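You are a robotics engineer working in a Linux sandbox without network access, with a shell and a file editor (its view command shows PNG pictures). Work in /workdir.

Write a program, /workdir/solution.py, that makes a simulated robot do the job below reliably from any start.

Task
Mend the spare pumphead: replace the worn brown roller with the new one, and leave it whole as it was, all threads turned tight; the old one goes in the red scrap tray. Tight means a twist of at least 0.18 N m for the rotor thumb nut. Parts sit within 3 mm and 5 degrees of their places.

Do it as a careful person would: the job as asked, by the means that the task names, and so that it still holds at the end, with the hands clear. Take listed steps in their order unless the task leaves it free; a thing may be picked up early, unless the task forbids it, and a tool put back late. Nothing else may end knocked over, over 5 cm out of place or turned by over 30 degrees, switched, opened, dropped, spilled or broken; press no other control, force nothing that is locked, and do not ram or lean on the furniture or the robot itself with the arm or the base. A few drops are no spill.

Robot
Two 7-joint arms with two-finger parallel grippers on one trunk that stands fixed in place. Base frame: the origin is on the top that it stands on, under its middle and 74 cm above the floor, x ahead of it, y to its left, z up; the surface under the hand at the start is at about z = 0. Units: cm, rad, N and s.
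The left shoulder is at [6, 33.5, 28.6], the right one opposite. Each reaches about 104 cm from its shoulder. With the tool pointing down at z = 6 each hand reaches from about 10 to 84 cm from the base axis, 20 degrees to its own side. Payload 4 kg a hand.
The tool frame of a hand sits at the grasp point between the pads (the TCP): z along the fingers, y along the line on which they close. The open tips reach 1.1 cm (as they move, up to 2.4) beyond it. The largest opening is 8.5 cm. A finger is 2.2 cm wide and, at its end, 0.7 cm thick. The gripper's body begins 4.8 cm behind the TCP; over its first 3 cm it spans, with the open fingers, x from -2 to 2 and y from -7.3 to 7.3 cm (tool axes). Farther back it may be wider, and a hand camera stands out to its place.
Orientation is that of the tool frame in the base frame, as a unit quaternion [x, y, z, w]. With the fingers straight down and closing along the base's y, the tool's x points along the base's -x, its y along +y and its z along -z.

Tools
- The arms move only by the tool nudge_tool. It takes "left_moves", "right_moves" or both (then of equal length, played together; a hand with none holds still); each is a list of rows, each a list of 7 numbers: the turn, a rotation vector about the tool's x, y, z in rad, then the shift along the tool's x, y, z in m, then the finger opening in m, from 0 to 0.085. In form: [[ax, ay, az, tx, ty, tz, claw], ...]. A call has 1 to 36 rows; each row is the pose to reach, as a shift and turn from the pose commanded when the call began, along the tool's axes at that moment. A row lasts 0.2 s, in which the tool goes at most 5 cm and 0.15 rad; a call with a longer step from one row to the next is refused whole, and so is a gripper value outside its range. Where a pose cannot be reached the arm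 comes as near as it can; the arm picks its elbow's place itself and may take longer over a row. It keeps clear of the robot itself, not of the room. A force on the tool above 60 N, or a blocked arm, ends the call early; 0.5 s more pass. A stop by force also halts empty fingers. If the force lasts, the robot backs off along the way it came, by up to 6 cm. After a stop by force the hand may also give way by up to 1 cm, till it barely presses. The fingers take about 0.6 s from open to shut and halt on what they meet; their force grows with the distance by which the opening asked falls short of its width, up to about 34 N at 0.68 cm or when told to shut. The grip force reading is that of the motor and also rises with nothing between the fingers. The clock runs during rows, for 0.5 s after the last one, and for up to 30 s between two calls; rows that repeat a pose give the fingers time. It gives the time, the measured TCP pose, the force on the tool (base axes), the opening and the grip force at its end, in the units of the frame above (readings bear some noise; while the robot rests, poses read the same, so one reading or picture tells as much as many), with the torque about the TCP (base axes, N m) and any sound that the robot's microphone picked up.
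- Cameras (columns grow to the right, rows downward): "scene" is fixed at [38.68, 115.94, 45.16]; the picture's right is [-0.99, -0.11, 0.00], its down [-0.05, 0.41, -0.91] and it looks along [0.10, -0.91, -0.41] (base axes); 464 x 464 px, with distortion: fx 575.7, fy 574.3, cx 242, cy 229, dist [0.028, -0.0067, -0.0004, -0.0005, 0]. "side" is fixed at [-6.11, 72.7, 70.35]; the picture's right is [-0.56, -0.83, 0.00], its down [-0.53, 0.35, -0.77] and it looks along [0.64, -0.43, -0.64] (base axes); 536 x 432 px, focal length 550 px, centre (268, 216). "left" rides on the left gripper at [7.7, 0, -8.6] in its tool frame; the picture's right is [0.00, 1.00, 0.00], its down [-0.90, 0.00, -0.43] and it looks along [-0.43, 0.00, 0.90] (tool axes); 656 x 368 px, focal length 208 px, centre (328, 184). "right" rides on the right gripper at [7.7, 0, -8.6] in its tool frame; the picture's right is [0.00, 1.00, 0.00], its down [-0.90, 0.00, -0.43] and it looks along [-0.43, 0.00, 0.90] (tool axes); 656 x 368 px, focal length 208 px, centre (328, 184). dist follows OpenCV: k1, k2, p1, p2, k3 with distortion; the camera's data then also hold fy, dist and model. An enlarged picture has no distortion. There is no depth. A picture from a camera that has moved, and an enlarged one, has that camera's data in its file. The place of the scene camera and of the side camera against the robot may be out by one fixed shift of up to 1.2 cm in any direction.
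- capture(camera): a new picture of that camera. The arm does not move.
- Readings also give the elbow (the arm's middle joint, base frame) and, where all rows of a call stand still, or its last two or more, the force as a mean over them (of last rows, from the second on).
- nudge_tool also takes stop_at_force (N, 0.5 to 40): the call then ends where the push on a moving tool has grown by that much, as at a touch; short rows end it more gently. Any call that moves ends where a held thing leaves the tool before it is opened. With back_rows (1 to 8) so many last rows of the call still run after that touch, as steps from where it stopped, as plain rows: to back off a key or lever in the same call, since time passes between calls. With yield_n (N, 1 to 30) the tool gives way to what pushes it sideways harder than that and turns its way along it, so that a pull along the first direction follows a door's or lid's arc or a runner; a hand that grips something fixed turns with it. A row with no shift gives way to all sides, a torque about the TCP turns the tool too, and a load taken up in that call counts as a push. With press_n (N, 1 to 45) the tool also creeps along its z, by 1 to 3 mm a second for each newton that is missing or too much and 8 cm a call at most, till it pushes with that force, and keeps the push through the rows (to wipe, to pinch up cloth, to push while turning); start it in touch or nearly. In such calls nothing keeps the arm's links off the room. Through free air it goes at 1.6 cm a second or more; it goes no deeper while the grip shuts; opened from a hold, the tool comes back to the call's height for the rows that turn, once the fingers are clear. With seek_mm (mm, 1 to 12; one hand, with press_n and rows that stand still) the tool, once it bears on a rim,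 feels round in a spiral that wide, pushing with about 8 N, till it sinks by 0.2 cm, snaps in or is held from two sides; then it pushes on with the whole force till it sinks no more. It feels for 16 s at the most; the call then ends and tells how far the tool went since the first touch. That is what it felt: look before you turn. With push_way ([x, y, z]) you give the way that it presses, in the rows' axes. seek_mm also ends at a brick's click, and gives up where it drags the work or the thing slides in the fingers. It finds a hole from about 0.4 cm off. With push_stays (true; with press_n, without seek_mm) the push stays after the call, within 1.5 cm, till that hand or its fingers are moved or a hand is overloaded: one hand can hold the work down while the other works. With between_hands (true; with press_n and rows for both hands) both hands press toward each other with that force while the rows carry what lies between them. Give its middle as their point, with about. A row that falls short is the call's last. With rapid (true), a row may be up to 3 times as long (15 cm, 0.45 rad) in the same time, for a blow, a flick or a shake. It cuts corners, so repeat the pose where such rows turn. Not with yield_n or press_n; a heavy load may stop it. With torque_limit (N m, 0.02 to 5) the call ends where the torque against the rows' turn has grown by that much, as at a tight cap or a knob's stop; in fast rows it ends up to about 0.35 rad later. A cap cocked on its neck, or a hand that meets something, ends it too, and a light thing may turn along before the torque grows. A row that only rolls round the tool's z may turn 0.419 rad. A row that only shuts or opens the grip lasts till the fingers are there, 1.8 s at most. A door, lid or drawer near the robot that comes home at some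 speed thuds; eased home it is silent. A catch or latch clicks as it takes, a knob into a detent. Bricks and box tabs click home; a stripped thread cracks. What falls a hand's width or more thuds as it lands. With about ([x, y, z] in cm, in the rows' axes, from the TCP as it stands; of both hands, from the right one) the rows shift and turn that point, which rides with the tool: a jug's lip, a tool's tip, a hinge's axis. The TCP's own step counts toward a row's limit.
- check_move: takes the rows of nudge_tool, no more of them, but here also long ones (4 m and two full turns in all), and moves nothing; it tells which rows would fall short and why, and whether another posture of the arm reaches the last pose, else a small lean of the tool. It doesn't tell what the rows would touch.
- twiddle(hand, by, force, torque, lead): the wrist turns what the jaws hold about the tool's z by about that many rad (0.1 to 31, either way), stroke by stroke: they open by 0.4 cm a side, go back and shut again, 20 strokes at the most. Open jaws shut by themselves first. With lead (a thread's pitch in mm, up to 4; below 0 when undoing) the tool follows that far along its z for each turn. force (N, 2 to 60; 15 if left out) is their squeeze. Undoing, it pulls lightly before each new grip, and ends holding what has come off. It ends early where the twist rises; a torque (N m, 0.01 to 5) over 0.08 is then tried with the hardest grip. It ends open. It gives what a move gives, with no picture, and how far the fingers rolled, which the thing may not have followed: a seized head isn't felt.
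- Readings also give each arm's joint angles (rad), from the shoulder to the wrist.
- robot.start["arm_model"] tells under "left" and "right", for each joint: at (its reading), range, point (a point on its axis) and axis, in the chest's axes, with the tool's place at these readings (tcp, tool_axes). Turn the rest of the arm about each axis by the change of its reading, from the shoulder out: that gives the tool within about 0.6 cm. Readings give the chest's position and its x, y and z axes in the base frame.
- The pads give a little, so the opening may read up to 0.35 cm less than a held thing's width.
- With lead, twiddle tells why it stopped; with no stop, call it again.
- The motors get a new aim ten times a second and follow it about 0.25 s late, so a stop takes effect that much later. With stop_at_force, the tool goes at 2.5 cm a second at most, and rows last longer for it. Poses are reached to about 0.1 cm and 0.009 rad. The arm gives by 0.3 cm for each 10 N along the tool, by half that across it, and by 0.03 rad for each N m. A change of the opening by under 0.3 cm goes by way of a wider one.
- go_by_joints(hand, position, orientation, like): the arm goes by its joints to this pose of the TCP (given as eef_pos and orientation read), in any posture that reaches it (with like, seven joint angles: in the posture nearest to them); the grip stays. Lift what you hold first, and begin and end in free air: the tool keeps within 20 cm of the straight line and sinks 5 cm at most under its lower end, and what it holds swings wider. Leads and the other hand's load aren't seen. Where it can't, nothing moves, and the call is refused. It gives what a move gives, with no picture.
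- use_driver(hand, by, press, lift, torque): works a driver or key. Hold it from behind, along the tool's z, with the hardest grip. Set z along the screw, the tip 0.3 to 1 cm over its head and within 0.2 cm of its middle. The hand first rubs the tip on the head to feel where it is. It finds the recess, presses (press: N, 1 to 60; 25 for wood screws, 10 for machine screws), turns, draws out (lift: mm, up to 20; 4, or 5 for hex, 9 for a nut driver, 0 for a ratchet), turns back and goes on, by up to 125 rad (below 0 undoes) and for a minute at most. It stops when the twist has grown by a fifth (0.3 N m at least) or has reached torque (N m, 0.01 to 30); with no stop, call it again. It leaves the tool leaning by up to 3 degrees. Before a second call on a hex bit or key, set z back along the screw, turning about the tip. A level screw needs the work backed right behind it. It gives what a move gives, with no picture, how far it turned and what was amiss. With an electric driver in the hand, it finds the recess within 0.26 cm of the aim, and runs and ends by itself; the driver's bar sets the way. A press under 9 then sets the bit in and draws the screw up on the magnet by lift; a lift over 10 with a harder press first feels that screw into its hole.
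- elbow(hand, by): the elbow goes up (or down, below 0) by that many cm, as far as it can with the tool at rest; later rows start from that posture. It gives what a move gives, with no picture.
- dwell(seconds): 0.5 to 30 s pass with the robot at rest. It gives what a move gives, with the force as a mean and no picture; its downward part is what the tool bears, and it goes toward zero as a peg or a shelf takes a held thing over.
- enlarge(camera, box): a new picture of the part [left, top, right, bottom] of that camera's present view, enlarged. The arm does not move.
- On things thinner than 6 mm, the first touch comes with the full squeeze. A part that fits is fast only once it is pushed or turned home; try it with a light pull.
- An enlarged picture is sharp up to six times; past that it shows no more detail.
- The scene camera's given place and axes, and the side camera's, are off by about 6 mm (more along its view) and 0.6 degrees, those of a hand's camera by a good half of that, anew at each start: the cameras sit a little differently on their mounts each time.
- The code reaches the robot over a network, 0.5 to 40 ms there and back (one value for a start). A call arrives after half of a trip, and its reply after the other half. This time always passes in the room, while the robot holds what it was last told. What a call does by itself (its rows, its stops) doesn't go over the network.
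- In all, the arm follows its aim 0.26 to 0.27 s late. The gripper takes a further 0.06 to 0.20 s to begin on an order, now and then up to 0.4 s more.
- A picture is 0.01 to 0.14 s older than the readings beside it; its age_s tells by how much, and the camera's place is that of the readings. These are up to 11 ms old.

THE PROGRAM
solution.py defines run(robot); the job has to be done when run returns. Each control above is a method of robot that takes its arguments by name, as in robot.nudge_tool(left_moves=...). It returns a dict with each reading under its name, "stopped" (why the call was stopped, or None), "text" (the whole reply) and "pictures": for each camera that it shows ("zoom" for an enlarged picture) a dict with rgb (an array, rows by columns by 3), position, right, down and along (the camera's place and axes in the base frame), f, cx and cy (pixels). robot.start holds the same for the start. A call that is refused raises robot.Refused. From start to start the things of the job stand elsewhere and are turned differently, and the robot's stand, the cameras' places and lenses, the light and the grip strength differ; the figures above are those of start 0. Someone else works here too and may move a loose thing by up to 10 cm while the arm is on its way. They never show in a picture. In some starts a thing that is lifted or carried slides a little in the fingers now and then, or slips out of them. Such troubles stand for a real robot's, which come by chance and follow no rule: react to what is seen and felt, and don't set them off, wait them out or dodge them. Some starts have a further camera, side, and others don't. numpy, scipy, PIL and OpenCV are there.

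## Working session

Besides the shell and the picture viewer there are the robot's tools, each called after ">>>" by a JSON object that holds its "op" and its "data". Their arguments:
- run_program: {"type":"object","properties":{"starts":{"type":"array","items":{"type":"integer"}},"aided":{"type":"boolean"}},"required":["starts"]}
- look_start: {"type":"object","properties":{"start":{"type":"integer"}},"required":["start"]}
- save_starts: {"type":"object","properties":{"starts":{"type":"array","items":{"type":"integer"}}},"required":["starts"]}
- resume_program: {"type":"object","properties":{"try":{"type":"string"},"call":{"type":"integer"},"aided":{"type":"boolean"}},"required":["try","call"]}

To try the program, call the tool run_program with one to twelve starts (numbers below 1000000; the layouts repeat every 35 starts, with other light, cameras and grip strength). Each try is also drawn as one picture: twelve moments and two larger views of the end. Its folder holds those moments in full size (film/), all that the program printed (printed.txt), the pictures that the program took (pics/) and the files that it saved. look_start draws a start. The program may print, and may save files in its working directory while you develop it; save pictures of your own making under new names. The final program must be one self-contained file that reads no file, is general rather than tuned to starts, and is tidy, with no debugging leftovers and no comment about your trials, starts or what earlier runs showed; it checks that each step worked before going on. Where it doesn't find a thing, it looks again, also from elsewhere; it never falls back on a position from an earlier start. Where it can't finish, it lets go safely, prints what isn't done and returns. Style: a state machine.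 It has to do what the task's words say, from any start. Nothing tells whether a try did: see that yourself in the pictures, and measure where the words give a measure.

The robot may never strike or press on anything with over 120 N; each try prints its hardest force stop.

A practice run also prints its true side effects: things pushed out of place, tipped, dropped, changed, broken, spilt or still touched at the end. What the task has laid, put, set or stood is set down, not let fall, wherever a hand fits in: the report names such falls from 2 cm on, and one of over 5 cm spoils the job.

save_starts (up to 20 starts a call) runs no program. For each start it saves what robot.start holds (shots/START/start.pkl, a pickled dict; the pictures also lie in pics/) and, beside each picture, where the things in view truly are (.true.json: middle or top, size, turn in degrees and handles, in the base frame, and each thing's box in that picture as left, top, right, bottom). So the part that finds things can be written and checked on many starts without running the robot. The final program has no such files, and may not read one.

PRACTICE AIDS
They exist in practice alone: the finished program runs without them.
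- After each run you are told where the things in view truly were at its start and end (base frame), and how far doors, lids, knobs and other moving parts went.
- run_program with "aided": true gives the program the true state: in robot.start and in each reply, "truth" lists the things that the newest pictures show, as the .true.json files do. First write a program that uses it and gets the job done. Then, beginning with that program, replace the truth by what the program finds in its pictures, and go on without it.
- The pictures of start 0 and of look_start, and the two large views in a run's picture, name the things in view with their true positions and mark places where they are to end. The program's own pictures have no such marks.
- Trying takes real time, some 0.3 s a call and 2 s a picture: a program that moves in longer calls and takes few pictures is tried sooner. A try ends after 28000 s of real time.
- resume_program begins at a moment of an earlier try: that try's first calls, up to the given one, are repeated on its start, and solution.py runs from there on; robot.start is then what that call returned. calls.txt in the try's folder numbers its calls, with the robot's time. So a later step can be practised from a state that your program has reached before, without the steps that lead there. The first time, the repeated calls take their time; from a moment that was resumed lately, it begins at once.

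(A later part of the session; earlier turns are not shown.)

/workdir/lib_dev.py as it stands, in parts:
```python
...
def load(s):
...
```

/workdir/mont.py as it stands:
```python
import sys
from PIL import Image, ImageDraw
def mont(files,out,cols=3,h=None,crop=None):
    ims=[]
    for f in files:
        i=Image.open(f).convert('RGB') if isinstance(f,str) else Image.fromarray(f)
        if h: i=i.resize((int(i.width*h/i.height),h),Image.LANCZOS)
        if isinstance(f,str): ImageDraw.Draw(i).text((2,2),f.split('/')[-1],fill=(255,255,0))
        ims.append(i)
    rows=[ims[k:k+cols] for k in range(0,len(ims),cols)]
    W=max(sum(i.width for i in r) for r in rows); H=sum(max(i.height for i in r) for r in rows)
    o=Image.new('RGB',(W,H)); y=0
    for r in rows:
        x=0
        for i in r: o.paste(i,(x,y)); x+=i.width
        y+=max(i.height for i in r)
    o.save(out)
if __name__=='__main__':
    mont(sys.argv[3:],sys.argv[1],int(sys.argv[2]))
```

```bash
cd /workdir && cat src/g_job.py src/z_dev.py mk.sh dev.py
```

```text
# ---------------------------------------------------------------- the job

TIGHT = 0.26        # N m, with a margin over the 0.18 that is asked for
APPROACH = 3.0      # how far over its goal a hand stops to look and to slow down
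ASIDE, SCRAP, MOUNT = "set aside", "put in the scrap tray", "mounted"


class Job:
    """The state machine: each state is a method that gives the next one."""

    def __init__(self, robot):
        self.robot = robot
        self.hands = [Hand(robot, side) for side in ("left", "right")]
        self.bench = b = Bench(self.hands)
        self.main = self.hand = self.hands[0]       # the hand that does the job, and the one in use
        self.steps = [(part, ASIDE) for part in (b.cover, b.nut, b.collar, b.disc)] + [(b.worn, SCRAP)]
        self.steps += [(part, MOUNT) for part in (b.new, b.disc, b.collar, b.nut, b.cover)]
        self.hold = None                            # the held part's pose in the hand's frame
        self.troubles = self.regrips = 0

    @property
    def part(self):
        return self.steps[0][0]

    @property
    def goal(self):
        return self.steps[0][1]

    def run(self):
        state = self.survey
        while state:
            try:
                state = state()
            except (Trouble, self.robot.Refused) as trouble:
                print(f"{state.__name__}: {trouble}")
                self.troubles += 1
                if state == self.give_up:
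                    return
                state = self.recover if self.troubles < 8 else self.give_up

    # ---- helpers

    def use(self, hand):
        if hand is not self.hand:
            self.hand.park()
        self.hand = hand

    def height(self):
        """The TCP's height on the way, so that what it holds clears everything."""
        return TRAVEL if self.hold is None else max(TRAVEL, 12.0 - self.hold[2])

    def vantages(self, near):
        """Moves the hands from one place to look from to the next."""
        main = self.main
        stops = [] if near is None else [(main, main.over(near, 25.0, twist)) for twist in (None, 1.6, -1.6)]
        stops += [(hand, hand.rest) for hand in sorted(self.hands, key=lambda hand: hand is not main)]
        yield from self.visit(stops)
        chart = self.bench.chart
        inland = chart.grid[::50, ::50][chart.room(chart.top)[::50, ::50] > 8]
        for hand in self.hands:
            yield from self.visit([(hand, hand.over(xy, 30.0, 0.0)) for xy in inland
                                   if xy[0] > 15 and 20 < apart(xy, hand.shoulder) < 60])

    def visit(self, stops):
        for hand, stance in stops:
            self.use(hand)
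            if hand.can_reach(stance, self.height()):
                hand.travel(stance, self.height())
                yield hand, self.bench.overview(hand)

    def look_around(self, name, spot, near=None):
        for hand, view in self.vantages(near):
            found = spot(hand, view)
            if found is not None:
                return found
        self.troubles += 3
        raise Trouble(f"the {name} is nowhere to be seen")

    def choose(self, options, opening):
        """Of options (cost, hand, stance), the stance that is cheapest, clear of everything and in reach."""
        posts, ranked = self.bench.obstacles(but=self.part), []
        for cost, hand, stance in options:
            if hand.spans(stance):
                twist = hand.polar(stance)[3]
                cost += 3 * max(2 - clearance(stance, opening, posts), 0) ** 2 + 2 * max(abs(twist) - 1.9, 0)
                ranked.append((cost + 0.2 * abs(twist - hand.polar_now()[3]), hand, stance))
        ranked.sort(key=lambda option: option[0])
        for hand in dict.fromkeys(option[1] for option in ranked):
            self.use(hand)
            for stance in [option[2] for option in ranked if option[1] is hand][:30]:
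                if hand.can_reach(stance, self.height()):
                    return stance
        raise Trouble(f"the place of the {self.part.name} is out of reach")

    def grip_stance(self, pose, yaw, pitch):
        """The stance that takes the part, at this pose, by the middle of its drum."""
        part = self.part
        middle, along = part.middle(pose), hand_axes(yaw, pitch)[:, 2]
        back = part.grip - (part.low + part.high) / 2
        place = middle + back * along
        if pitch or tilt_of(pose) > 0.3:
            lowest = tip_reach(2 * part.radius) * np.cos(pitch) + 1.1 * abs(np.sin(pitch))
            place[2] = max(place[2], self.bench.floor(middle) + 0.25 + lowest)
        return np.array([*place, yaw, pitch])

    def carry_stance(self, foot, yaw):
        """The stance with this yaw that stands the held part upright with its foot at a place."""
        pitch = float(np.clip(-self.hold[4], -0.8, 0.8))
        return np.array([*(foot - hand_axes(yaw, pitch) @ self.hold[:3]), yaw, pitch])

    def held_pose(self):
        return pose_from(self.hand.place + self.hand.axes @ self.hold[:3], self.hand.axes @ axes_of(self.hold))

    def held_posts(self):
        return [] if self.hold is None else self.part.posts(self.held_pose(), 0.3)[-1:]

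    def holding(self):
        return self.hand.gap == 0 and abs(self.hand.opening - 2 * self.part.radius) < 0.45

    def take_hold(self):
        hand, part = self.hand, self.part
        self.hold = pose_from((part.pose[:3] - hand.place) @ hand.axes, hand.axes.T @ axes_of(part.pose))
        self.hold[1] = 0.0

    def let_go(self, rise):
        self.part.pose, self.hold = self.held_pose(), None
        self.hand.set_fingers(2 * self.part.radius + 1.4)
        self.hand.feel(rise, 0.5, 10)

    def check_hold(self):
        """Looks how the part sits in the fingers, since it may have slid."""
        part, hand, bench = self.part, self.hand, self.bench
        if not self.holding():
            raise Trouble(f"the {part.name} has left the fingers")
        view = hand.look_at(part.middle(self.held_pose()), part.radius + 2.2).ride_with_hand()
        loose = 0.03 if hand.calibrated else 0.5
        pose, score = bench.judge(view, part, [self.hold], 0.2, [0.5, 0.2, loose, 0, 0.005, 0.1])
        middle, trials = part.middle(self.hold), []
        for pitch in np.arange(-0.45, 0.5, 0.15):
            trial = pose_from(self.hold[:3], turn([0, pitch, 0]) @ axes_of(self.hold))
            trials += [trial + [*(middle - part.middle(trial) - drop * UP), 0, 0, 0] for drop in (0.0, 0.5)]
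        slid, slid_score = bench.judge(view, part, trials, 0.8, [0.7, 0.2, 0.7, 0, 0.2, 0.2])
        if slid_score > max(score + 0.08, 0.55):
            pose, score = slid, slid_score
        if score > 0.45:
            self.hold = pose

    def check_head(self):
        """Looks whether the pumphead is still where it was; tells whether it is."""
        bench = self.bench
        pose = bench.see_head(self.hand, [bench.head], 0.5, self.held_posts())
        if pose is None:
            pose = self.look_around("pumphead", bench.spot_head, bench.head)
            self.use(self.main)
            bench.place_head(pose)
            return False
        if apart(pose, bench.head) > 0.2 or abs(pose[5] - bench.head[5]) > 0.03:
            bench.place_head(pose)
        return True

    def see_seated(self):
        """Whether the part is seen in its place on the pumphead."""
        part, seat = self.part, self.bench.seat_of(self.part)
        view = self.hand.look_at(part.middle(seat), part.radius + 2.5)
        pose, score = self.bench.judge(view, part, [seat], 0.3, [0.1, 0.1, 0.5, 0, 0, 0.1])
        return score > 0.4 and np.linalg.norm(pose[:3] - seat[:3]) < 0.35

    # ---- states: getting ready

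    def survey(self):
        """Finds the pumphead and the trays from high up, and picks the arm that reaches them best."""
        bench = self.bench
        for hand in self.hands:
            hand.park()
        for hand in self.hands:
            bench.overview(hand)
        bench.head = self.look_around("pumphead", bench.spot_head)
        bench.scrap = self.look_around("scrap tray", lambda hand, view: bench.spot_tray(view, RED))
        for part in (bench.cover, bench.nut, bench.collar, bench.disc):
            bench.set_mounted(part, pose_at((0, 0), part.seat))

        def strain(hand):
            head, tray = (apart(xy, hand.shoulder) for xy in (bench.head, bench.scrap))
            return 0.02 * abs(head - 45) + sum(weight * (max(27 - d, 0) + 2 * max(d - 66, 0))
                                               for weight, d in ((5, head), (2, tray)))

        self.main = min(self.hands, key=strain)
        return self.calibrate

    def calibrate(self):
        """Looks at the pumphead from several sides, which tells its place and how the camera sits."""
        bench, hand = self.bench, self.main
        self.use(hand)
        side, views, poses = np.sign(hand.polar_now()[3]) or 1.0, [], []
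        for z, twist in ((27, 2.0), (27, 0.0), (27, -2.0), (17, -2.0), (17, 0.0)):
            hand.travel(hand.over(bench.head, z, side * twist))
            if z > 20:
                spares = bench.spot_tray(bench.overview(hand), GREEN)
                bench.spares = spares if bench.spares is None else bench.spares
            view = hand.look_at(bench.head[:3] + 4 * UP, 9.5)
            pose = search(view, whole_outline, [bench.head + [0, 0, 0, 0, 0, a] for a in (-0.06, 0, 0.06)], 2.5)
            pose, share = fit(view, whole_outline, pose, [1, 1, 1, 0.01, 0.01, 0.1], slack=0.4)
            if share > 0.5:
                views.append(view)
                poses.append(pose)
        if len(views) < 4 or max(apart(pose, poses[0]) for pose in poses) > 2.5:
            raise Trouble("the pumphead is not seen where it was")
        head, hand.trim = fit_mount(views, whole_outline, poses)
        bench.place_head(head)
        bench.new.pose = self.look_around("new roller", lambda hand, view: bench.spot_part(hand, view, bench.new), head)
        hand.calibrated = True
        return self.next_step

    def next_step(self):
        if not self.steps:
            return self.finish
        if self.part is self.bench.worn and self.part.home is None:
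            return self.find_worn
        if self.part.mounted:
            return self.reach_mounted
        return self.hunt if self.part.pose is None else self.reach_loose

    def step_done(self):
        print(f"{self.part.name}: {self.goal}")
        self.steps.pop(0)
        self.troubles = self.regrips = 0
        return self.next_step

    # ---- states: taking a part

    def find_worn(self):
        """Tells by its colour on which pin the worn roller sits."""
        bench, hand = self.bench, self.main
        self.use(hand)
        angles = bench.disc.home[5] + THIRD * np.arange(3)
        homes = [pose_at(PIN_CIRCLE * heading(a), bench.worn.seat, a) for a in angles]
        hand.travel(hand.over(bench.head, TRAVEL, None if self.troubles == 0 else 1.5 * (-1) ** self.troubles))
        view = hand.look_at(bench.head[:3] + 5 * UP, 5.0)
        tops = np.array([placed(placed(circle(0.7, 2.4)[:, :3], home), bench.head) for home in homes])
        brown = sample(view.hue_likeness(BROWN), view.project(tops)).mean(1)
        if brown.max() < np.median(brown) + 0.25:
            raise Trouble("no roller looks brown")
        bench.new.home = homes[brown.argmax()]
        bench.set_mounted(bench.worn, bench.new.home)
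        return self.next_step

    def find_holes(self):
        """Measures how the disc's holes, and so the pins, are turned."""
        bench, disc = self.bench, self.bench.disc
        view = self.hand.look_at(disc.middle(disc.pose), 4.5)
        trials = [disc.pose + [0, 0, 0, 0, 0, a] for a in np.arange(0, THIRD, 0.06)]
        pose, score = bench.judge(view, disc, trials, 0.2, [0.2, 0.2, 0.1, 0, 0, 0.1])
        if score < 0.55:
            raise Trouble("the disc's holes are not to be made out")
        bench.set_mounted(disc, pose_at((0, 0), disc.seat, pose[5] - bench.head[5]))

    def grip_yaws(self, pose):
        """The hand's yaws for gripping the part upright, each with a cost."""
        bench, part = self.bench, self.part
        if part is bench.disc:
            return [(0.0, pose[5] + k * np.pi / 3) for k in range(6)]
        if part.mounted and part in (bench.worn, bench.new):
            return [(0.0, pose[5] + np.pi), (0.5, pose[5])]
        return [(0.0, yaw) for yaw in self.hand.stance[3] + np.arange(24) * np.pi / 12]

    def reach_mounted(self):
        """Brings the open fingers round a part that sits on the pumphead, and grips it."""
        bench, part, hand = self.bench, self.part, self.main
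        self.use(hand)
        hand.gap = 2 * part.radius + 1.4
        hand.travel(hand.over(bench.head, TRAVEL))
        if not self.check_head():
            return self.reach_mounted
        if part is bench.disc:
            self.find_holes()
        stance = self.choose([(cost, hand, self.grip_stance(part.pose, yaw, 0.0))
                              for cost, yaw in self.grip_yaws(part.pose)], hand.gap)
        hand.travel(stance)
        hand.settle(raised(stance, APPROACH + 1.0 * (part is bench.worn)))
        return self.unscrew if part is bench.nut else self.grip(stance)

    def reach_loose(self):
        """Brings a hand over a loose part, looking twice on the way down, and grips it."""
        bench, part = self.bench, self.part
        lying = tilt_of(part.pose) > 0.3
        if lying:
            ways = self.turning_grips()
        else:
            ways = [(cost + 8 * abs(pitch) + 5 * bool(pitch), yaw, pitch)
                    for cost, yaw in self.grip_yaws(part.pose) for pitch in (0.0, 0.2, -0.2, 0.4, -0.4)]
        opening = min(2 * part.radius + 2.4, 8.2)
        stance = self.choose([(cost + 7 * (hand is not self.main), hand, self.grip_stance(part.pose, yaw, pitch))
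                              for hand in self.hands for cost, yaw, pitch in ways], opening)
        hand = self.hand
        hand.gap = opening
        hand.travel(stance)
        for reach in (2.0, 1.0):
            pose = bench.see_part(hand, part, [[part.pose]] if lying else self.resting_upright(), reach)
            if pose is None:
                return self.hunt
            stance[3] += pose[5] - part.pose[5] if part is bench.disc else 0.0
            part.pose, stance = pose, self.grip_stance(pose, *stance[3:])
            hand.settle(raised(stance, APPROACH))
        return self.grip(stance)

    def resting_upright(self):
        return self.bench.resting_poses(self.part, self.part.pose)[:1]

    def turning_grips(self):
        """Grips (cost, yaw, pitch) of a part that lies or stands on its head, from which it can be turned up."""
        axis = axes_of(self.part.pose)[:, 2]
        if axis[2] < -0.7:
            return [(0.0, yaw, pitch) for yaw in np.arange(24) * np.pi / 12 for pitch in (0.78, -0.78)]
        return [(3 * (0.78 - lean), bearing(axis) + np.pi * (side < 0), side * lean)
                for side in (1, -1) for lean in (0.78, 0.5, 0.2)]
< truncated lines 316-347 >
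...s not come off ({stopped})")
        raise Trouble("the nut does not come off")

    def lift(self):
        hand, part = self.hand, self.part
        if part.mounted and hand.feel(part.entry - self.held_pose()[2] + 1.0, 0.4, 15) and self.holding():
            self.let_go(APPROACH)
            self.bench.set_mounted(part)
            raise Trouble(f"the {part.name} is stuck")
        part.mounted, part.pose = False, None
        return self.carry

    def carry(self):
        if not self.holding():
            raise Trouble(f"the {self.part.name} has left the fingers")
        if self.goal == SCRAP:
            return self.scrap
        if self.goal == MOUNT and self.fit_to_mount():
            return self.mount
        return self.set_aside

    def fit_to_mount(self):
        return self.hand is self.main and tilt_of(self.hold) < (0.06 if self.regrips < 4 else 0.3)

    # ---- states: putting a part

    def hover(self, xy):
        """Carries the part over a place, with the hand turned so that it has room below."""
        hand = self.hand
        foot = at(xy, self.bench.floor(xy))
        stance = self.choose([(0.0, hand, self.carry_stance(foot, yaw))
                              for yaw in hand.stance[3] + np.arange(24) * np.pi / 12], 2 * self.part.radius + 1.4)
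        hand.travel(stance, self.height())
        return stance[3]

    def set_down(self, xy, yaw):
        """Lowers the part till it touches, and lets go."""
        hand, part = self.hand, self.part
        self.check_hold()
        stance = self.carry_stance(at(xy, self.bench.floor(xy)), yaw)
        axes = hand_axes(*stance[3:])
        rims = np.vstack([circle(part.girth, z)[:, :3] for z in (0.0, part.high)])
        tips = [[x, 0, -tip_reach(2 * part.radius)] for x in (-1.1, 1.1)]
        stance[2] = self.bench.floor(xy) - (np.vstack([placed(rims, self.hold), tips]) @ axes[2]).min()
        hand.go(raised(stance, APPROACH))
        touched = hand.feel(0.7 - APPROACH, 0.5, 4) or hand.feel(-1.7, 0.12, 3)
        if not self.holding():
            raise Trouble(f"the {part.name} has left the fingers")
        if not touched or hand.place[2] > stance[2] + 1.2:
            self.bench.chart.bare &= self.bench.chart.distances(xy) > 3
            raise Trouble(f"the {part.name} did not touch down where the surface should be")
        self.let_go(APPROACH + 1.0)
        pose = self.bench.see_part(hand, part, self.bench.resting_poses(part, xy), 1.5)
        part.pose = part.pose if pose is None else pose
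        return pose is not None

    def set_aside(self):
        """Stands the part on the table, to stay there for a while or to be gripped anew."""
        bench, part, chart = self.bench, self.part, self.bench.chart
        xy = bench.free_spot(part, {self.hand, self.main})
        yaw = self.hover(xy)
        if part is not bench.cover:
            bench.overview(self.hand, self.held_posts())
            if chart.bare[chart.distances(xy) < part.girth + 2].mean() < 0.9:
                raise Trouble(f"the place for the {part.name} is taken")
        self.regrips += 1
        if not self.set_down(xy, yaw):
            return self.hunt
        return self.found

    def scrap(self):
        bench = self.bench
        for _ in range(3):
            yaw = self.hover(bench.scrap)
            seen = bench.spot_tray(bench.overview(self.hand, self.held_posts()), RED)
            if seen is None:
                seen = self.look_around("scrap tray", lambda hand, view: bench.spot_tray(view, RED), bench.scrap)
            moved, bench.scrap = apart(seen, bench.scrap), seen
            if moved < 2.0:
                return self.found if self.set_down(seen, yaw) else self.hunt
        raise Trouble("the scrap tray is not where it was seen")

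    def mount_yaws(self, seat):
        """The hand's yaws for mounting the held part, each with a cost."""
        bench, part, hand = self.bench, self.part, self.hand
        as_it_was = seat[5] - self.hold[5]
        if part is bench.new:
            return [(0.0, seat[5] + np.pi), (0.5, seat[5])]
        if part is bench.disc:
            return [(2.0 * abs(k), as_it_was + k * THIRD) for k in (-1, 0, 1)]
        if part is bench.nut:
            return [(MAX_TWIST - twist, hand.over(seat, TRAVEL, twist)[3]) for twist in (MAX_TWIST - 0.05, 2.0, 1.5)]
        return [(2.0 * abs(a), as_it_was + a) for a in np.arange(-11, 13) * np.pi / 12]

    def mount(self):
        """Lowers the part onto its pin, shaft or rim, feeling for it where it does not go on at once."""
        bench, part, hand = self.bench, self.part, self.hand
        seat = bench.seat_of(part)
        stance = self.choose([(cost, hand, self.carry_stance(seat[:3], yaw)) for cost, yaw in self.mount_yaws(seat)],
                             2 * part.radius + 1.4)
        hand.travel(stance, self.height())
        if not self.check_head():
            return self.carry
        self.check_hold()
        if not self.fit_to_mount():
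            return self.set_aside
        seat, yaw = bench.seat_of(part), stance[3]
        if part is bench.disc:
            yaw += wrap(seat[5] - self.hold[5] - yaw, THIRD)
        entry = self.carry_stance(at(seat, part.entry), yaw)
        hand.go(raised(entry, min(APPROACH, hand.place[2] - entry[2])))
        if hand.feel(entry[2] + 0.5 - hand.place[2], 0.5, 4):
            raise Trouble(f"the {part.name} met something on its way down")
        hand.settle(raised(entry, 0.5))
        if part is bench.nut:
            return self.start_thread
        hand.feel(part.seat - part.entry - 0.9, 0.12, 3)
        for width_mm in (3, 3, 5, 5):
            if self.held_pose()[2] < part.seat + 0.22 or not self.holding():
                break
            hand.seek(width_mm)
        foot = self.held_pose()
        if not self.holding() or foot[2] > part.seat + 0.22 or apart(foot, seat) > 0.6:
            raise Trouble(f"the {part.name} does not go home")
        self.let_go(APPROACH + 1.0)
        if not self.see_seated():
            return self.hunt
        bench.set_mounted(part)
        return self.step_done

    def start_thread(self):
        """Turns the nut on the shaft under a light push, and pulls to feel whether the thread has caught."""
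        hand, nut = self.hand, self.bench.nut
        if not hand.feel(-1.2, 0.12, 3):
            raise Trouble("the nut missed the shaft")
        place, axes = hand.aim
        middle = self.held_pose()[:3]
        turns = [turn(-a * axes[:, 2]) for a in np.linspace(0, hand.polar_now()[3] + MAX_TWIST, 37)[1:]]
        hand.play([(middle + t @ (place - middle), t @ axes) for t in turns], press_n=4, torque_limit=0.15)
        if not hand.feel(0.45, 0.05, 4) or not self.holding():
            raise Trouble("the nut's thread has not caught")
        self.hold = None
        hand.set_fingers(2 * nut.radius + 1.4)
        self.bench.set_mounted(nut)
        return self.tighten

    def tighten(self):
        for _ in range(6):
            stopped = self.turn_nut(1, torque=TIGHT)
            if "torque asked" in stopped:
                self.hand.feel(APPROACH + 1.0, 0.5, 10)
                if not self.see_seated():
                    raise Trouble("the nut is tight but not down on the collar")
                return self.step_done
            if stopped:
                raise Trouble(f"the nut does not turn on ({stopped})")
        raise Trouble("the nut does not get tight")

    # ---- states: when things are not as they should be, and the end

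    def hunt(self):
        """Looks for a part that is not where it should be."""
        bench, part = self.bench, self.part
        near = self.hand.place if part.pose is None else part.pose
        part.pose = self.look_around(part.name, lambda hand, view: bench.spot_part(hand, view, part), near)
        self.troubles += 1
        return self.found if self.troubles < 8 else self.give_up

    def found(self):
        """The part has been seen lying loose: that may be all that the step asks for."""
        in_tray = apart(self.part.middle(self.part.pose), self.bench.scrap) < 4.5
        return self.step_done if self.goal == ASIDE or (self.goal == SCRAP and in_tray) else self.reach_loose

    def recover(self):
        """Backs off upward and goes on from what the fingers hold."""
        hand = self.hand
        if not self.main.calibrated:
            return self.survey
        was_held = self.hold is not None
        hand.set_fingers(hand.gap)
        if not (was_held and self.holding()):
            self.hold = None
            hand.set_fingers(min(max(2 * self.part.radius, hand.opening) + 1.4, 8.5))
        if hand.place[2] < self.height() - 0.5:
            hand.feel(self.height() - hand.place[2], 0.5, 20)
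        if self.hold is not None:
            return self.carry
        if was_held:
            self.part.mounted, self.part.pose = False, None
        return self.next_step

    def finish(self):
        for hand in self.hands:
            hand.park()
        print("The pumphead is mended.")

    def give_up(self):
        for part, goal in self.steps:
            print(f"Not done: the {part.name} is not {goal}.")
        if self.hold is not None and self.holding():
            xy = self.bench.free_spot(self.part, [self.hand])
            self.set_down(xy, self.hover(xy))
        self.hand.set_fingers(min(self.hand.opening + 1.4, 8.5))
        self.hand.park()


def run(robot):
    Job(robot).run()


# ======== development wrapper (not part of the final program)
import pickle as _pickle, time as _time, traceback as _tb
class _Rec:
    def __init__(s, robot):
        s.r, s.Refused, s.start, s.f, s.n, s.now, s.truth = robot, robot.Refused, robot.start, open('log.pkl', 'wb'), 0, 0.0, {}
        s.save('start', {}, robot.start)
    def save(s, name, kw, r):
        q = dict(r)
        if 'pictures' in q: q['pictures'] = {k: dict(p, rgb=cv2.imencode('.png', np.asarray(p['rgb']))[1]) for k, p in q['pictures'].items()}
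        _pickle.dump((name, kw, q), s.f); s.f.flush(); s.now = r.get('time', s.now); s.n += 1
        for t in r.get('truth') or []:
            if 'centre' in t: s.truth[t['name']] = t
    def __getattr__(s, name):
        def call(**kw):
            try: r = getattr(s.r, name)(**kw)
            except s.Refused as e:
                s.save(name, kw, {'refused': str(e)}); raise
            s.save(name, kw, r)
            if name in ('twiddle', 'elbow') or (name == 'nudge_tool' and (r['stopped'] or 'press_n' in kw)):
                side = kw.get('hand') or ('left' if 'left_moves' in kw else 'right')
                _note(' ', name, {k: v for k, v in kw.items() if 'moves' not in k and k not in ('hand', 'push_way')}, r[side + '_eef_pos'], 'F', r[side + '_ft_force'], 'w', r[side + '_gripper_width'], 'j7', r[side + '_joint angles'][6], r.get('fingers rolled', ''), (r['stopped'] or '').replace('the force on the tool changed by as much as was asked', 'touch').split('; the commanded')[0][:170])
            return r
        return call
_REC = []
def _fmt(x):
    if isinstance(x, np.ndarray): return np.array2string(x, precision=2, suppress_small=True, max_line_width=200)
    if isinstance(x, float): return f'{x:.2f}'
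    if isinstance(x, tuple): return ' '.join(map(_fmt, x))
    return str(x)
def _note(*a):
    with open('notes.txt', 'a') as f: print(f'{_REC[0].n:4d} {_REC[0].now:6.1f}', *map(_fmt, a), file=f)
def _trace(cls, name, show):
    f = getattr(cls, name)
    def g(self, *a, **k):
        r = f(self, *a, **k); show(self, a, r); return r
    g.__name__ = name; setattr(cls, name, g)
def _state(name):
    f = getattr(Job, name)
    def g(self):
        _note('==', name, self.part.name if self.steps else '', self.hand.side)
        try: return f(self)
        except Exception as e:
            _note('!!', repr(e)[:300]); raise
    g.__name__ = name; setattr(Job, name, g)
for _n in _STATES if '_STATES' in dir() else 'survey calibrate find_worn reach_mounted reach_loose unscrew lift set_aside scrap mount start_thread tighten hunt recover finish give_up inspect'.split():
    if hasattr(Job, _n): _state(_n)
_trace(Bench, 'judge', lambda s, a, r: _note('   judge', a[1].name, len(a[2]), r, 'd', r[0] - a[2][0] if len(a[2]) == 1 else ''))
_trace(Bench, 'see_head', lambda s, a, r: _note('   head', r if r is None or s.head is None else r - s.head))
_trace(Bench, 'place_head', lambda s, a, r: _note('   place_head', s.head, [np.round(h.trim, 3).tolist() for h in s.hands if h.trim.any()]))
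_trace(Bench, 'spot_tray', lambda s, a, r: _note('   tray', r))
_trace(Job, 'choose', lambda s, a, r: _note('   choose', s.hand.side, r, 'polar', s.hand.polar(r)[[0, 3]], 'clear', clearance(r, a[1], s.bench.obstacles(s.part))))
_trace(Job, 'check_hold', lambda s, a, r: _note('   hold', s.hold, 'w', s.hand.opening))
_trace(Job, 'see_seated', lambda s, a, r: _note('   seated', r))
def run(robot):
    t0 = _time.time(); rec = _Rec(robot); _REC.append(rec)
    try: Job(rec).run()
    except Exception: _note(_tb.format_exc()); _tb.print_exc()
    print('real', round(_time.time() - t0), 'cpu', round(_time.process_time()))
#!/bin/bash
# mk.sh dev | final
cd /workdir
if [ "$1" = final ]; then cat src/[a-h]_*.py > solution.py; else cat src/[a-h]_*.py src/z_dev.py > solution.py; fi
python -m py_compile solution.py && wc -l solution.py; python -m pyflakes solution.py 2>/dev/null
import pickle, glob, numpy as np, cv2, sys, types, time
from mont import mont
def build(parts='abcdefgh'):
    return ''.join(open(f).read() for f in sorted(glob.glob('/workdir/src/*.py')) if f.split('/')[-1][0] in parts)
def handof(r, side, trim=np.zeros(6), cast=np.zeros(2)):
    if side+'_eef_pos' not in r:
        c=list(r['pictures'].values())[0]; M=np.array([[0,1,0],[-.9026,0,-.4305],[-.4305,0,.9026]]).T
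        R=np.array([c[k] for k in('right','down','along')]).T@M.T
        return types.SimpleNamespace(place=np.array(c['position'])-R@[7.7,0,-8.6],axes=R@TOOL_AXES,opening=8.5,trim=trim,cast=cast)
    return types.SimpleNamespace(place=np.array(r[side+'_eef_pos'],float), axes=Rotation.from_quat(r[side+'_orientation']).as_matrix()@TOOL_AXES, opening=r[side+'_gripper_width'], trim=trim, cast=cast)
def rgb_of(view): return np.clip(np.exp(view.level)-12+.5,0,255).astype(np.uint8)
def draw(view, outline, pose, posts=(), k=2, crop=True, im=None, col=(255,0,255), text=None):
    if im is None: im=cv2.resize(rgb_of(view),None,fx=k,fy=k,interpolation=cv2.INTER_CUBIC)
    p,n=visible_outline(view,outline,pose,posts)
    for u,v in view.project(placed(p,pose)):
        cv2.circle(im,(int(((u+.5)*k-.5)*8),int(((v+.5)*k-.5)*8)),10,col,-1,cv2.LINE_AA,3)
    if crop: h,w=im.shape[:2]; im=im[:,(w-h)//2:(w+h)//2].copy()
    if text: cv2.putText(im,text,(4,26),0,0.9,(255,255,0),2)
    return im
def tru(r,name):
    for t in r.get('truth',[]):
        if t['name']==name and 'centre' in t: return t
exec(build())
np.set_printoptions(suppress=True, precision=3, linewidth=170)
```

```bash
cd /workdir && sed -n 312,352p src/g_job.py; ls runs/012_start0 runs/012_start0/film | head -40; ls runs/012_start0/pics | wc -l; du -sh runs/012*
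```

```text
        if axis[2] < -0.7:
            return [(0.0, yaw, pitch) for yaw in np.arange(24) * np.pi / 12 for pitch in (0.78, -0.78)]
        return [(3 * (0.78 - lean), bearing(axis) + np.pi * (side < 0), side * lean)
                for side in (1, -1) for lean in (0.78, 0.5, 0.2)]

    def grip(self, stance):
        hand, part = self.hand, self.part
        if hand.feel(stance[2] - hand.place[2], 0.4, 6) and hand.place[2] > stance[2] + 0.3:
            raise Trouble(f"the fingers met something over the {part.name}")
        hand.set_fingers(0.0)
        if not self.holding():
            raise Trouble(f"the fingers missed the {part.name}")
        self.take_hold()
        return self.lift

    def turn_nut(self, way, **options):
        """One spell of turning the nut, begun with the open fingers upright and centred on the shaft."""
        hand, nut = self.hand, self.bench.nut
        z = np.clip(hand.place[2], nut.seat + nut.grip - 0.1, nut.entry + nut.grip - 0.3)
        stance = hand.over(self.bench.head, z, 1.2 * way)
        stance[:2] = self.bench.head[:2]
        hand.settle(stance)
        return hand.twiddle(by=31 * way, lead=1.0 * way, force=25, **options)

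    def unscrew(self):
        hand, nut = self.hand, self.bench.nut
        hand.feel(nut.seat + nut.grip - hand.place[2], 0.4, 6)
        for _ in range(6):
            stopped = self.turn_nut(-1, torque=0.6)
            if self.holding():
                nut.pose = pose_at(self.bench.head, nut.entry)
                self.take_hold()
                self.hold[2] = -nut.grip
                return self.lift
            if stopped:
                raise Trouble(f"the nut does not come off ({stopped})")
        raise Trouble("the nut does not come off")

    def lift(self):
        hand, part = self.hand, self.part
        if part.mounted and hand.feel(part.entry - self.held_pose()[2] + 1.0, 0.4, 15) and self.holding():
runs/012_start0:
calls.txt
film
film.png
log.pkl
notes.txt
pics
printed.txt
solution.py

runs/012_start0/film:
00_0s.png
01_16s.png
02_28s.png
03_46s.png
04_124s.png
05_248s.png
06_278s.png
07_328s.png
08_386s.png
09_456s.png
10_511s.png
11_578s.png
282
74M	runs/012_start0
38M	runs/012_start20
27M	runs/012_start23
58M	runs/012_start5
```

```bash
cd /workdir && tail -n 75 runs/012_start0/notes.txt | cut -c1-220
```

```text
 206  411.6 == mount disc left
 207  411.6    choose left [43.05 36.76  8.11 -1.48  0.  ] polar [37.23  1.56] clear 0.41
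 209  414.4    head [ 0.01  0.07  0.    0.    0.   -0.  ]
 210  414.4    judge disc 1 [ 0.22 -0.01 -2.09  0.   -0.01  3.14] 0.92 d [ 0.1  -0.01  0.02  0.   -0.    0.  ]
 210  414.4    judge disc 14 [ 0.18 -0.01 -2.02  0.   -0.02  3.14] 0.97 d 
 210  414.4    hold [ 0.22 -0.01 -2.09  0.   -0.01  3.14] w 5.56
 212  417.4   nudge_tool {'stop_at_force': 4} [43.06, 36.89, 11.41] F [-0.3, 0.0, -0.1] w 3.69 j7 -1.07  stopped in row 6 (left hand): the held thing left the tool
 212  417.4 !! Trouble('the disc met something on its way down')
 212  417.4 == recover disc left
 215  422.5 == hunt disc left
 219  423.7    judge disc 15 [93.92 17.16  0.    0.    0.   -0.97] 0.16 d 
 220  423.7    judge disc 15 [ 8.75 49.1   0.    0.    0.   -0.86] 0.10 d 
 224  426.1    judge disc 15 [ 6.65 46.92 -0.    0.    0.    0.44] 0.08 d 
 225  426.1    judge disc 15 [92.97 17.07 -0.    0.    0.   -0.98] 0.12 d 
 230  433.8    judge disc 15 [10.47 50.73  0.    0.    0.    0.71] 0.09 d 
 231  433.8    judge disc 15 [26.95 63.27  0.    0.    0.    1.01] 0.03 d 
 236  443.1    judge disc 15 [70.81 66.66  0.    0.    0.   -0.75] 0.17 d 
 237  443.1    judge disc 15 [ 65.16 -12.13   0.     0.     0.    -0.71] 0.15 d 
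 238  443.1    judge disc 15 [ 8.8  49.16 -0.    0.    0.    0.33] 0.05 d 
 242  445.5    judge disc 15 [88.44 10.86 -0.    0.    0.   -0.7 ] 0.08 d 
 243  445.5    judge disc 15 [ 20.01 -57.43  -0.     0.     0.    -0.72] 0.11 d 
 244  445.5    judge disc 15 [  5.6  -59.5   -0.04   0.     0.     0.98] 0.07 d 
 249  454.8    judge disc 15 [68.18 69.85  0.    0.    0.    0.57] 0.11 d 
 250  454.8    judge disc 15 [60.78 80.54  0.    0.    0.    0.  ] 0.16 d 
 251  454.8    judge disc 15 [66.16 75.24 -0.    0.    0.    0.02] 0.08 d 
 255  459.1    judge disc 15 [ 5.49 45.76  0.    0.    0.    0.41] 0.10 d 
 256  459.1    judge disc 15 [  9.91 -36.22  -0.     0.     0.    -0.84] 0.09 d 
 260  462.8    judge disc 15 [ 59.34 -16.51  -0.     0.     0.    -0.26] 0.10 d 
 261  462.8    judge disc 15 [ 55.88 -21.35  -0.     0.     0.    -0.85] 0.06 d 
 262  462.8    judge disc 15 [11.77 52.08  0.    0.    0.    1.  ] 0.07 d 
 266  468.3    judge disc 15 [72.54 68.92 -0.    0.    0.   -0.01] 0.07 d 
 267  468.3    judge disc 15 [ 40.31 -37.87  -0.     0.     0.    -0.71] 0.05 d 
 268  468.3    judge disc 15 [72.39 -4.83 -0.    0.    0.   -0.59] 0.07 d 
 272  472.1    judge disc 15 [85.63  9.77  0.    0.    0.   -0.25] 0.07 d 
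 273  472.1    judge disc 15 [72.16 68.72 -0.    0.    0.    0.03] 0.08 d 
 274  472.1    judge disc 15 [81.8   5.91 -0.    0.    0.   -0.29] 0.07 d 
 279  484.3    judge disc 15 [-11.03  26.16  -0.     0.     0.     0.3 ] 0.16 d 
 280  484.3    judge disc 15 [-5.5  30.17  0.    0.    0.   -0.61] 0.13 d 
 284  488.0    judge disc 15 [ 5.8  43.1  -0.    0.    0.    0.44] 0.10 d 
 285  488.0    judge disc 15 [-12.79  27.99  -0.02   0.     0.     0.84] 0.11 d 
 285  488.0 !! Trouble('the disc is nowhere to be seen')
 285  488.0 == recover disc right
 287  491.4 == hunt disc right
 292  500.5    judge disc 15 [77.97  0.36  0.    0.    0.   -0.6 ] 0.10 d 
 293  500.5    judge disc 15 [ 60.2  -17.33  -0.     0.     0.    -0.7 ] 0.10 d 
 297  503.6    judge disc 15 [-10.32  29.77   0.     0.     0.     0.02] 0.07 d 
 298  503.6    judge disc 15 [-12.74  27.43  -0.     0.     0.     0.79] 0.11 d 
 303  512.0    judge disc 15 [ 6.79 50.33 -0.    0.    0.    0.42] 0.10 d 
 308  522.9    judge disc 15 [ 65.82 -11.46  -0.     0.     0.    -0.84] 0.15 d 
 309  522.9    judge disc 15 [ 8.77 49.15  0.    0.    0.    0.14] 0.06 d 
 310  522.9    judge disc 15 [71.06 65.59 -0.    0.    0.    0.13] 0.093105495 d 
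 314  526.2    judge disc 15 [88.71 11.39  0.02  0.    0.   -0.97] 0.09 d 
 315  526.2    judge disc 15 [ 14.48 -62.87   0.02   0.     0.    -0.86] 0.10 d 
 316  526.2    judge disc 15 [10.94 51.47 -0.    0.    0.    0.86] 0.07 d 
 321  536.2    judge disc 15 [68.75 68.86 -0.    0.    0.    0.57] 0.10 d 
 322  536.2    judge disc 15 [60.69 80.56 -0.    0.    0.   -0.03] 0.11 d 
 323  536.2    judge disc 15 [66.17 74.98 -0.    0.    0.   -0.48] 0.09 d 
 327  540.9    judge disc 15 [ 5.38 45.65 -0.    0.    0.    0.1 ] 0.11 d 
 328  540.9    judge disc 15 [  9.93 -36.28   0.     0.     0.    -0.83] 0.10 d 
 329  540.9    judge disc 15 [18.61 59.06  0.    0.    0.   -0.  ] 0.12 d 
 333  545.5    judge disc 15 [ 59.12 -16.69  -0.     0.     0.    -0.26] 0.10 d 
 334  545.5    judge disc 15 [ 55.63 -21.47   0.     0.     0.    -0.87] 0.07 d 
 335  545.5    judge disc 15 [10.49 50.8   0.    0.    0.    0.98] 0.05 d 
 339  550.5    judge disc 15 [72.43 68.96  0.    0.    0.    0.59] 0.10 d 
 340  550.5    judge disc 15 [ 43.3  -34.17   0.     0.     0.    -0.59] 0.05 d 
 341  550.5    judge disc 15 [72.45 -7.72  0.    0.    0.    0.38] 0.05 d 
 345  554.6    judge disc 15 [72.51 69.09  0.    0.    0.    1.04] 0.08 d 
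 346  554.6    judge disc 15 [90.78 14.91 -0.    0.    0.   -0.27] 0.09 d 
 347  554.6    judge disc 15 [87.38 11.48  0.    0.    0.   -0.27] 0.09 d 
 352  566.4    judge disc 15 [-11.11  26.29  -0.05   0.     0.     0.29] 0.17 d 
 353  566.4    judge disc 15 [-5.31 30.17  0.    0.    0.   -0.56] 0.15 d 
 357  571.1    judge disc 15 [ 4.11 44.59  0.06  0.    0.   -0.45] 0.11 d 
 358  571.1    judge disc 15 [-13.11  27.69  -0.     0.     0.    -0.83] 0.12 d 
 358  571.1 !! Trouble('the disc is nowhere to be seen')
 358  571.1 == give_up disc right
```

View /workdir/runs/012_start0/film.png

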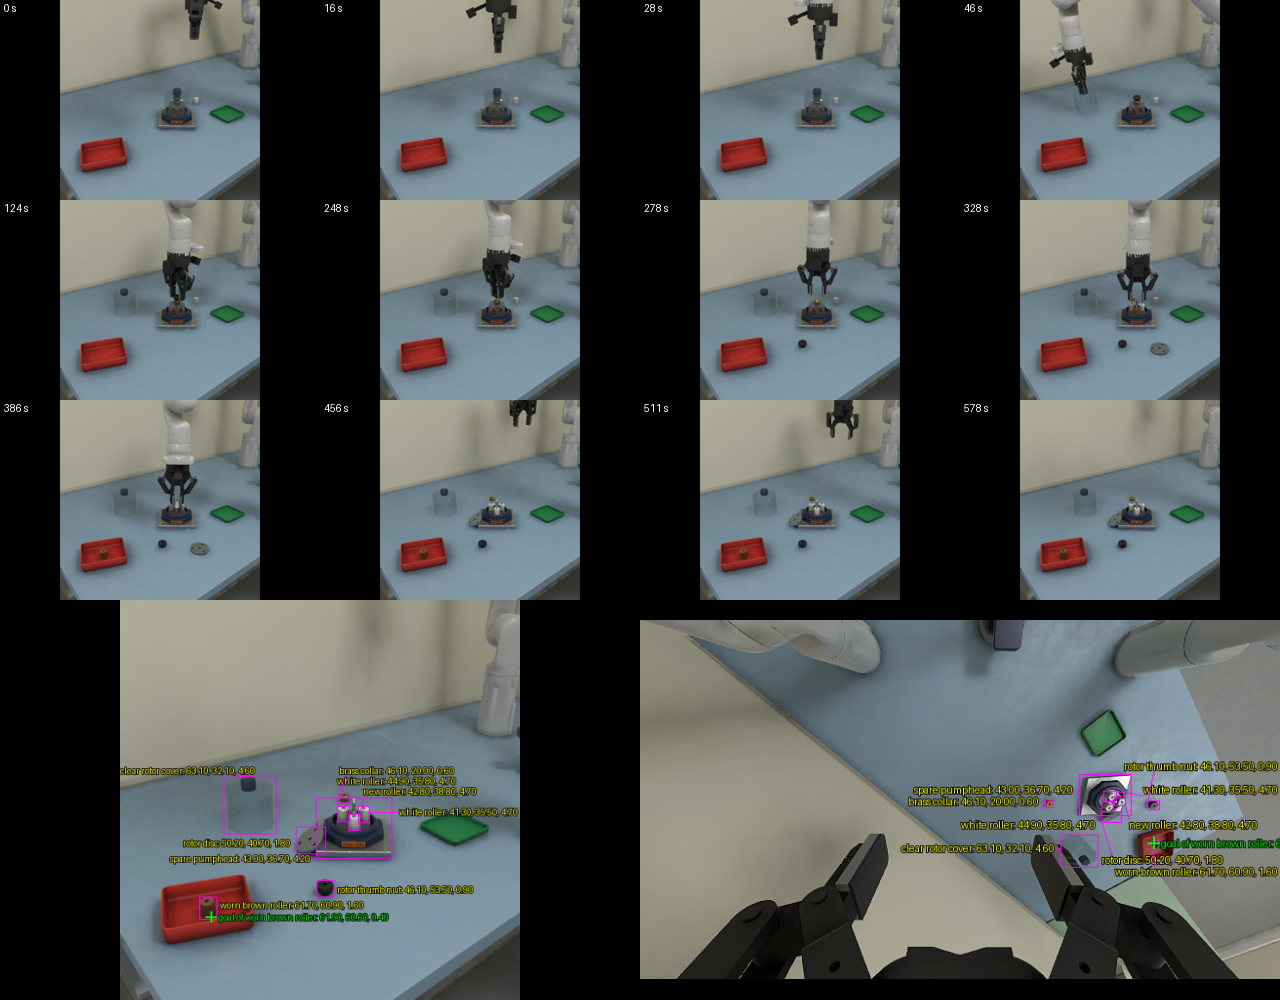

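```bash
cd /workdir && cat runs/012_start0/printed.txt | cut -c1-400; sed -n 1,30p runs/012_start0/calls.txt | cut -c1-200; grep -n "left the tool" runs/012*/notes.txt | cut -c1-250
```

```text
cover: set aside
thumb nut: set aside
collar: set aside
disc: set aside
worn roller: put in the scrap tray
new roller: mounted
mount: the disc met something on its way down
hunt: the disc is nowhere to be seen
hunt: the disc is nowhere to be seen
Not done: the disc is not mounted.
Not done: the collar is not mounted.
Not done: the thumb nut is not mounted.
Not done: the cover is not mounted.
real 840 cpu 57
1 1.9 s nudge_tool
2 4.4 s nudge_tool
3 4.5 s capture
4 5.1 s capture
5 5.6 s check_move
6 6.4 s nudge_tool
7 6.4 s capture
8 6.8 s enlarge
9 7.5 s check_move
10 8.3 s nudge_tool
11 8.3 s capture
12 11.0 s nudge_tool
13 11.1 s capture
14 11.6 s enlarge
15 15.6 s nudge_tool
16 15.6 s capture
17 16.2 s enlarge
18 20.2 s nudge_tool
19 20.2 s capture
20 20.6 s enlarge
21 22.0 s nudge_tool
22 22.1 s enlarge
23 26.1 s nudge_tool
24 26.2 s enlarge
25 26.6 s check_move
26 27.7 s nudge_tool
27 27.8 s capture
28 28.3 s enlarge
29 30.3 s nudge_tool
30 30.4 s enlarge
runs/012_start0/notes.txt:120: 212  417.4   nudge_tool {'stop_at_force': 4} [43.06, 36.89, 11.41] F [-0.3, 0.0, -0.1] w 3.69 j7 -1.07  stopped in row 6 (left hand): the held thing left the tool
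runs/012_start5/notes.txt:33:  87  264.7   nudge_tool {} [38.48, -14.19, 16.05] F [-0.4, -0.5, 0.7] w 0.00 j7 -2.04  stopped in row 12 (right hand): the held thing left the tool
runs/012_start5/notes.txt:34:  87  264.7 !! Trouble('the right hand did not get to its place (stopped in row 12 (right hand): the held thing left the tool; the commanded pose is now the measured one)')
```

```bash
cd /workdir && cat >> dev.py <<'EOF'
def log(run):
    out=[]
    with open(f'/workdir/runs/{run}/log.pkl','rb') as f:
        while True:
            try: out.append(pickle.load(f))
            except Exception: return out
def dec(p): return dict(p, rgb=cv2.imdecode(p['rgb'], cv2.IMREAD_UNCHANGED))
EOF
cat > t7.py <<'EOF'
from dev import *
for run in ('012_start20','012_start23','012_start5'):
    L=log(run); print(run,len(L)); n=0; last=None
    for i,(name,kw,r) in enumerate(L):
        if name!='check_move' and 'left_eef_pos' in r: last=r
        if name=='check_move' and 'short' in r.get('text',''):
            side='left' if 'left_moves' in kw else 'right'
            n+=1
            if n<4 or n%25==0: print(i,side,last[side+'_eef_pos'],last[side+'_joint angles'],len(kw[side+'_moves']),np.array(kw[side+'_moves'][-1]), r['text'][:600])
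    print('n short',n)
L=log('012_start0'); print([ (i,n,list(r.get('pictures',{}))) for i,(n,k,r) in enumerate(L[205:216],205)])
print(L[211][2]['text'])
EOF
python t7.py; grep -n -B2 -A6 "find_worn" runs/012_start23/notes.txt | cut -c1-200 | head -30
```

```text
012_start20 240
64 left [21.78, 2.8, 12.14] [1.876, 0.546, 1.1, 2.145, -0.66, 0.846, -2.965] 25 [-0.     0.016 -4.189 -0.056 -0.163  0.094  0.   ] left hand would fall short: row 15, 16, 17, 18, 19, 20, 21, 22 (row 15: the arm would meet the robot's body; short by 0.5 cm and 0.14 rad; another posture of the arm reaches the last pose)
65 left [21.78, 2.8, 12.14] [1.876, 0.546, 1.1, 2.145, -0.66, 0.846, -2.965] 24 [ 0.002  0.015 -3.927 -0.056 -0.163  0.094  0.   ] left hand would fall short: row 15, 16, 17, 18, 19, 20, 21, 22 (row 15: the arm would meet the robot's body; short by 0.6 cm and 0.157 rad; another posture of the arm reaches the last pose)
66 left [21.78, 2.8, 12.14] [1.876, 0.546, 1.1, 2.145, -0.66, 0.846, -2.965] 24 [ 0.004  0.014 -3.665 -0.056 -0.163  0.094  0.   ] left hand would fall short: row 15, 16, 17, 18, 19, 20, 21, 22, 23 (row 15: the arm would meet the robot's body; short by 0.6 cm and 0.122 rad; another posture of the arm reaches the last pose)
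n short 19
012_start23 176
72 left [30.7, 32.77, 12.21] [1.094, 0.791, 1.74, 2.421, -0.901, 1.105, -2.969] 24 [ 0.006  0.002 -3.665 -0.055 -0.162  0.095  0.   ] left hand would fall short: row 16, 17, 18, 19, 20, 21, 22, 23, 24 (row 16: joint 6, 7 at its end (1 is at the shoulder); short by 1.2 cm and 0.244 rad; another posture of the arm reaches the last pose)
73 left [30.7, 32.77, 12.21] [1.094, 0.791, 1.74, 2.421, -0.901, 1.105, -2.969] 24 [ 0.006  0.002 -3.927 -0.055 -0.162  0.095  0.   ] left hand would fall short: row 16, 17, 18, 19, 20, 21, 22, 23 (row 16: joint 6, 7 at its end (1 is at the shoulder); short by 1.3 cm and 0.297 rad; another posture of the arm reaches the last pose)
74 left [30.7, 32.77, 12.21] [1.094, 0.791, 1.74, 2.421, -0.901, 1.105, -2.969] 23 [ 0.006  0.002 -3.403 -0.055 -0.162  0.095  0.   ] left hand would fall short: row 16, 17, 18, 19, 20, 21, 22, 23 (row 16: joint 6, 7 at its end (1 is at the shoulder); short by 1.5 cm and 0.279 rad; another posture of the arm reaches the last pose)
n short 18
012_start5 453
66 right [45.35, -29.43, 12.19] [-0.682, 0.869, -1.283, 1.929, 0.946, 1.121, 2.96] 26 [-0.03   0.005 -4.712 -0.061  0.15   0.096  0.   ] right hand would fall short: row 16, 17, 18, 19, 20, 21, 22, 23 (row 16: joint 6, 7 at its end (1 is at the shoulder); short by 1.0 cm and 0.279 rad; another posture of the arm reaches the last pose)
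67 right [45.35, -29.43, 12.19] [-0.682, 0.869, -1.283, 1.929, 0.946, 1.121, 2.96] 25 [-0.027  0.005 -4.451 -0.06   0.15   0.096  0.   ] right hand would fall short: row 16, 17, 18, 19, 20, 21, 22, 23 (row 16: joint 6, 7 at its end (1 is at the shoulder); short by 1.1 cm and 0.332 rad; another posture of the arm reaches the last pose)
68 right [45.35, -29.43, 12.19] [-0.682, 0.869, -1.283, 1.929, 0.946, 1.121, 2.96] 25 [-0.025  0.004 -4.189 -0.06   0.15   0.096  0.   ] right hand would fall short: row 16, 17, 18, 19, 20, 21, 22, 23 (row 16: joint 6, 7 at its end (1 is at the shoulder); short by 1.0 cm and 0.262 rad; another posture of the arm reaches the last pose)
n short 17
[(205, 'nudge_tool', []), (206, 'check_move', []), (207, 'nudge_tool', []), (208, 'enlarge', ['zoom']), (209, 'enlarge', ['zoom']), (210, 'nudge_tool', []), (211, 'nudge_tool', []), (212, 'nudge_tool', []), (213, 'nudge_tool', []), (214, 'nudge_tool', []), (215, 'check_move', [])]
time: 417.4
left_eef_pos: [43.06, 36.89, 11.41]
left_orientation: [0.674, 0.739, 0.002, -0.003]
left_ft_force: [-0.3, 0.0, -0.1]
left_torque: [0.01, -0.01, -0.01]
left_gripper_width: 3.69
left_gripper_force: 2.5
left_joint angles: [0.431, 0.503, 0.731, 2.051, -0.473, 0.761, -1.073]
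left_elbow: [24.98, 24.65, 65.57]
right_eef_pos: [24.48, -9.36, 50.94]
right_orientation: [0.0, 1.0, 0.0, 0.0]
right_ft_force: [-0.1, -0.2, 0.3]
right_torque: [-0.01, 0.0, 0.01]
right_gripper_width: 8.53
right_gripper_force: 0.0
right_joint angles: [0.845, 0.017, -0.059, 1.189, 0.002, 1.936, 2.238]
right_elbow: [6.74, -32.84, 70.73]
left joints allow a turn about the tool's z of: [5.76, -2.618]
chest position: [0.01, 0.0, 28.58]
chest axes: [[1.0, 0.0, 0.0], [0.0, 1.0, 0.0], [0.0, 0.0, 1.0]]
stopped in row 6 (left hand): the held thing left the tool; the commanded pose is now the measured one
65- 138  305.8   nudge_tool {'stop_at_force': 3} [54.89, 21.39, 2.13] F [-0.2, -0.7, 0.5] w 5.58 j7 1.93  stopped in row 11 (left hand): touch
66- 141  309.3    judge disc 15 [54.92 21.51 -0.01  0.    0.    0.26] 0.86 d 
67: 141  309.3 == find_worn worn roller left
68- 143  312.6 == reach_mounted worn roller left
69- 145  314.0    head [0.04 0.03 0.   0.   0.   0.  ]
70- 145  314.0 !! Trouble('the place of the worn roller is out of reach')
71- 145  314.0 == recover worn roller left
72- 147  316.3 == reach_mounted worn roller left
73- 149  317.6    head [ 0.    0.03  0.    0.    0.   -0.  ]
```

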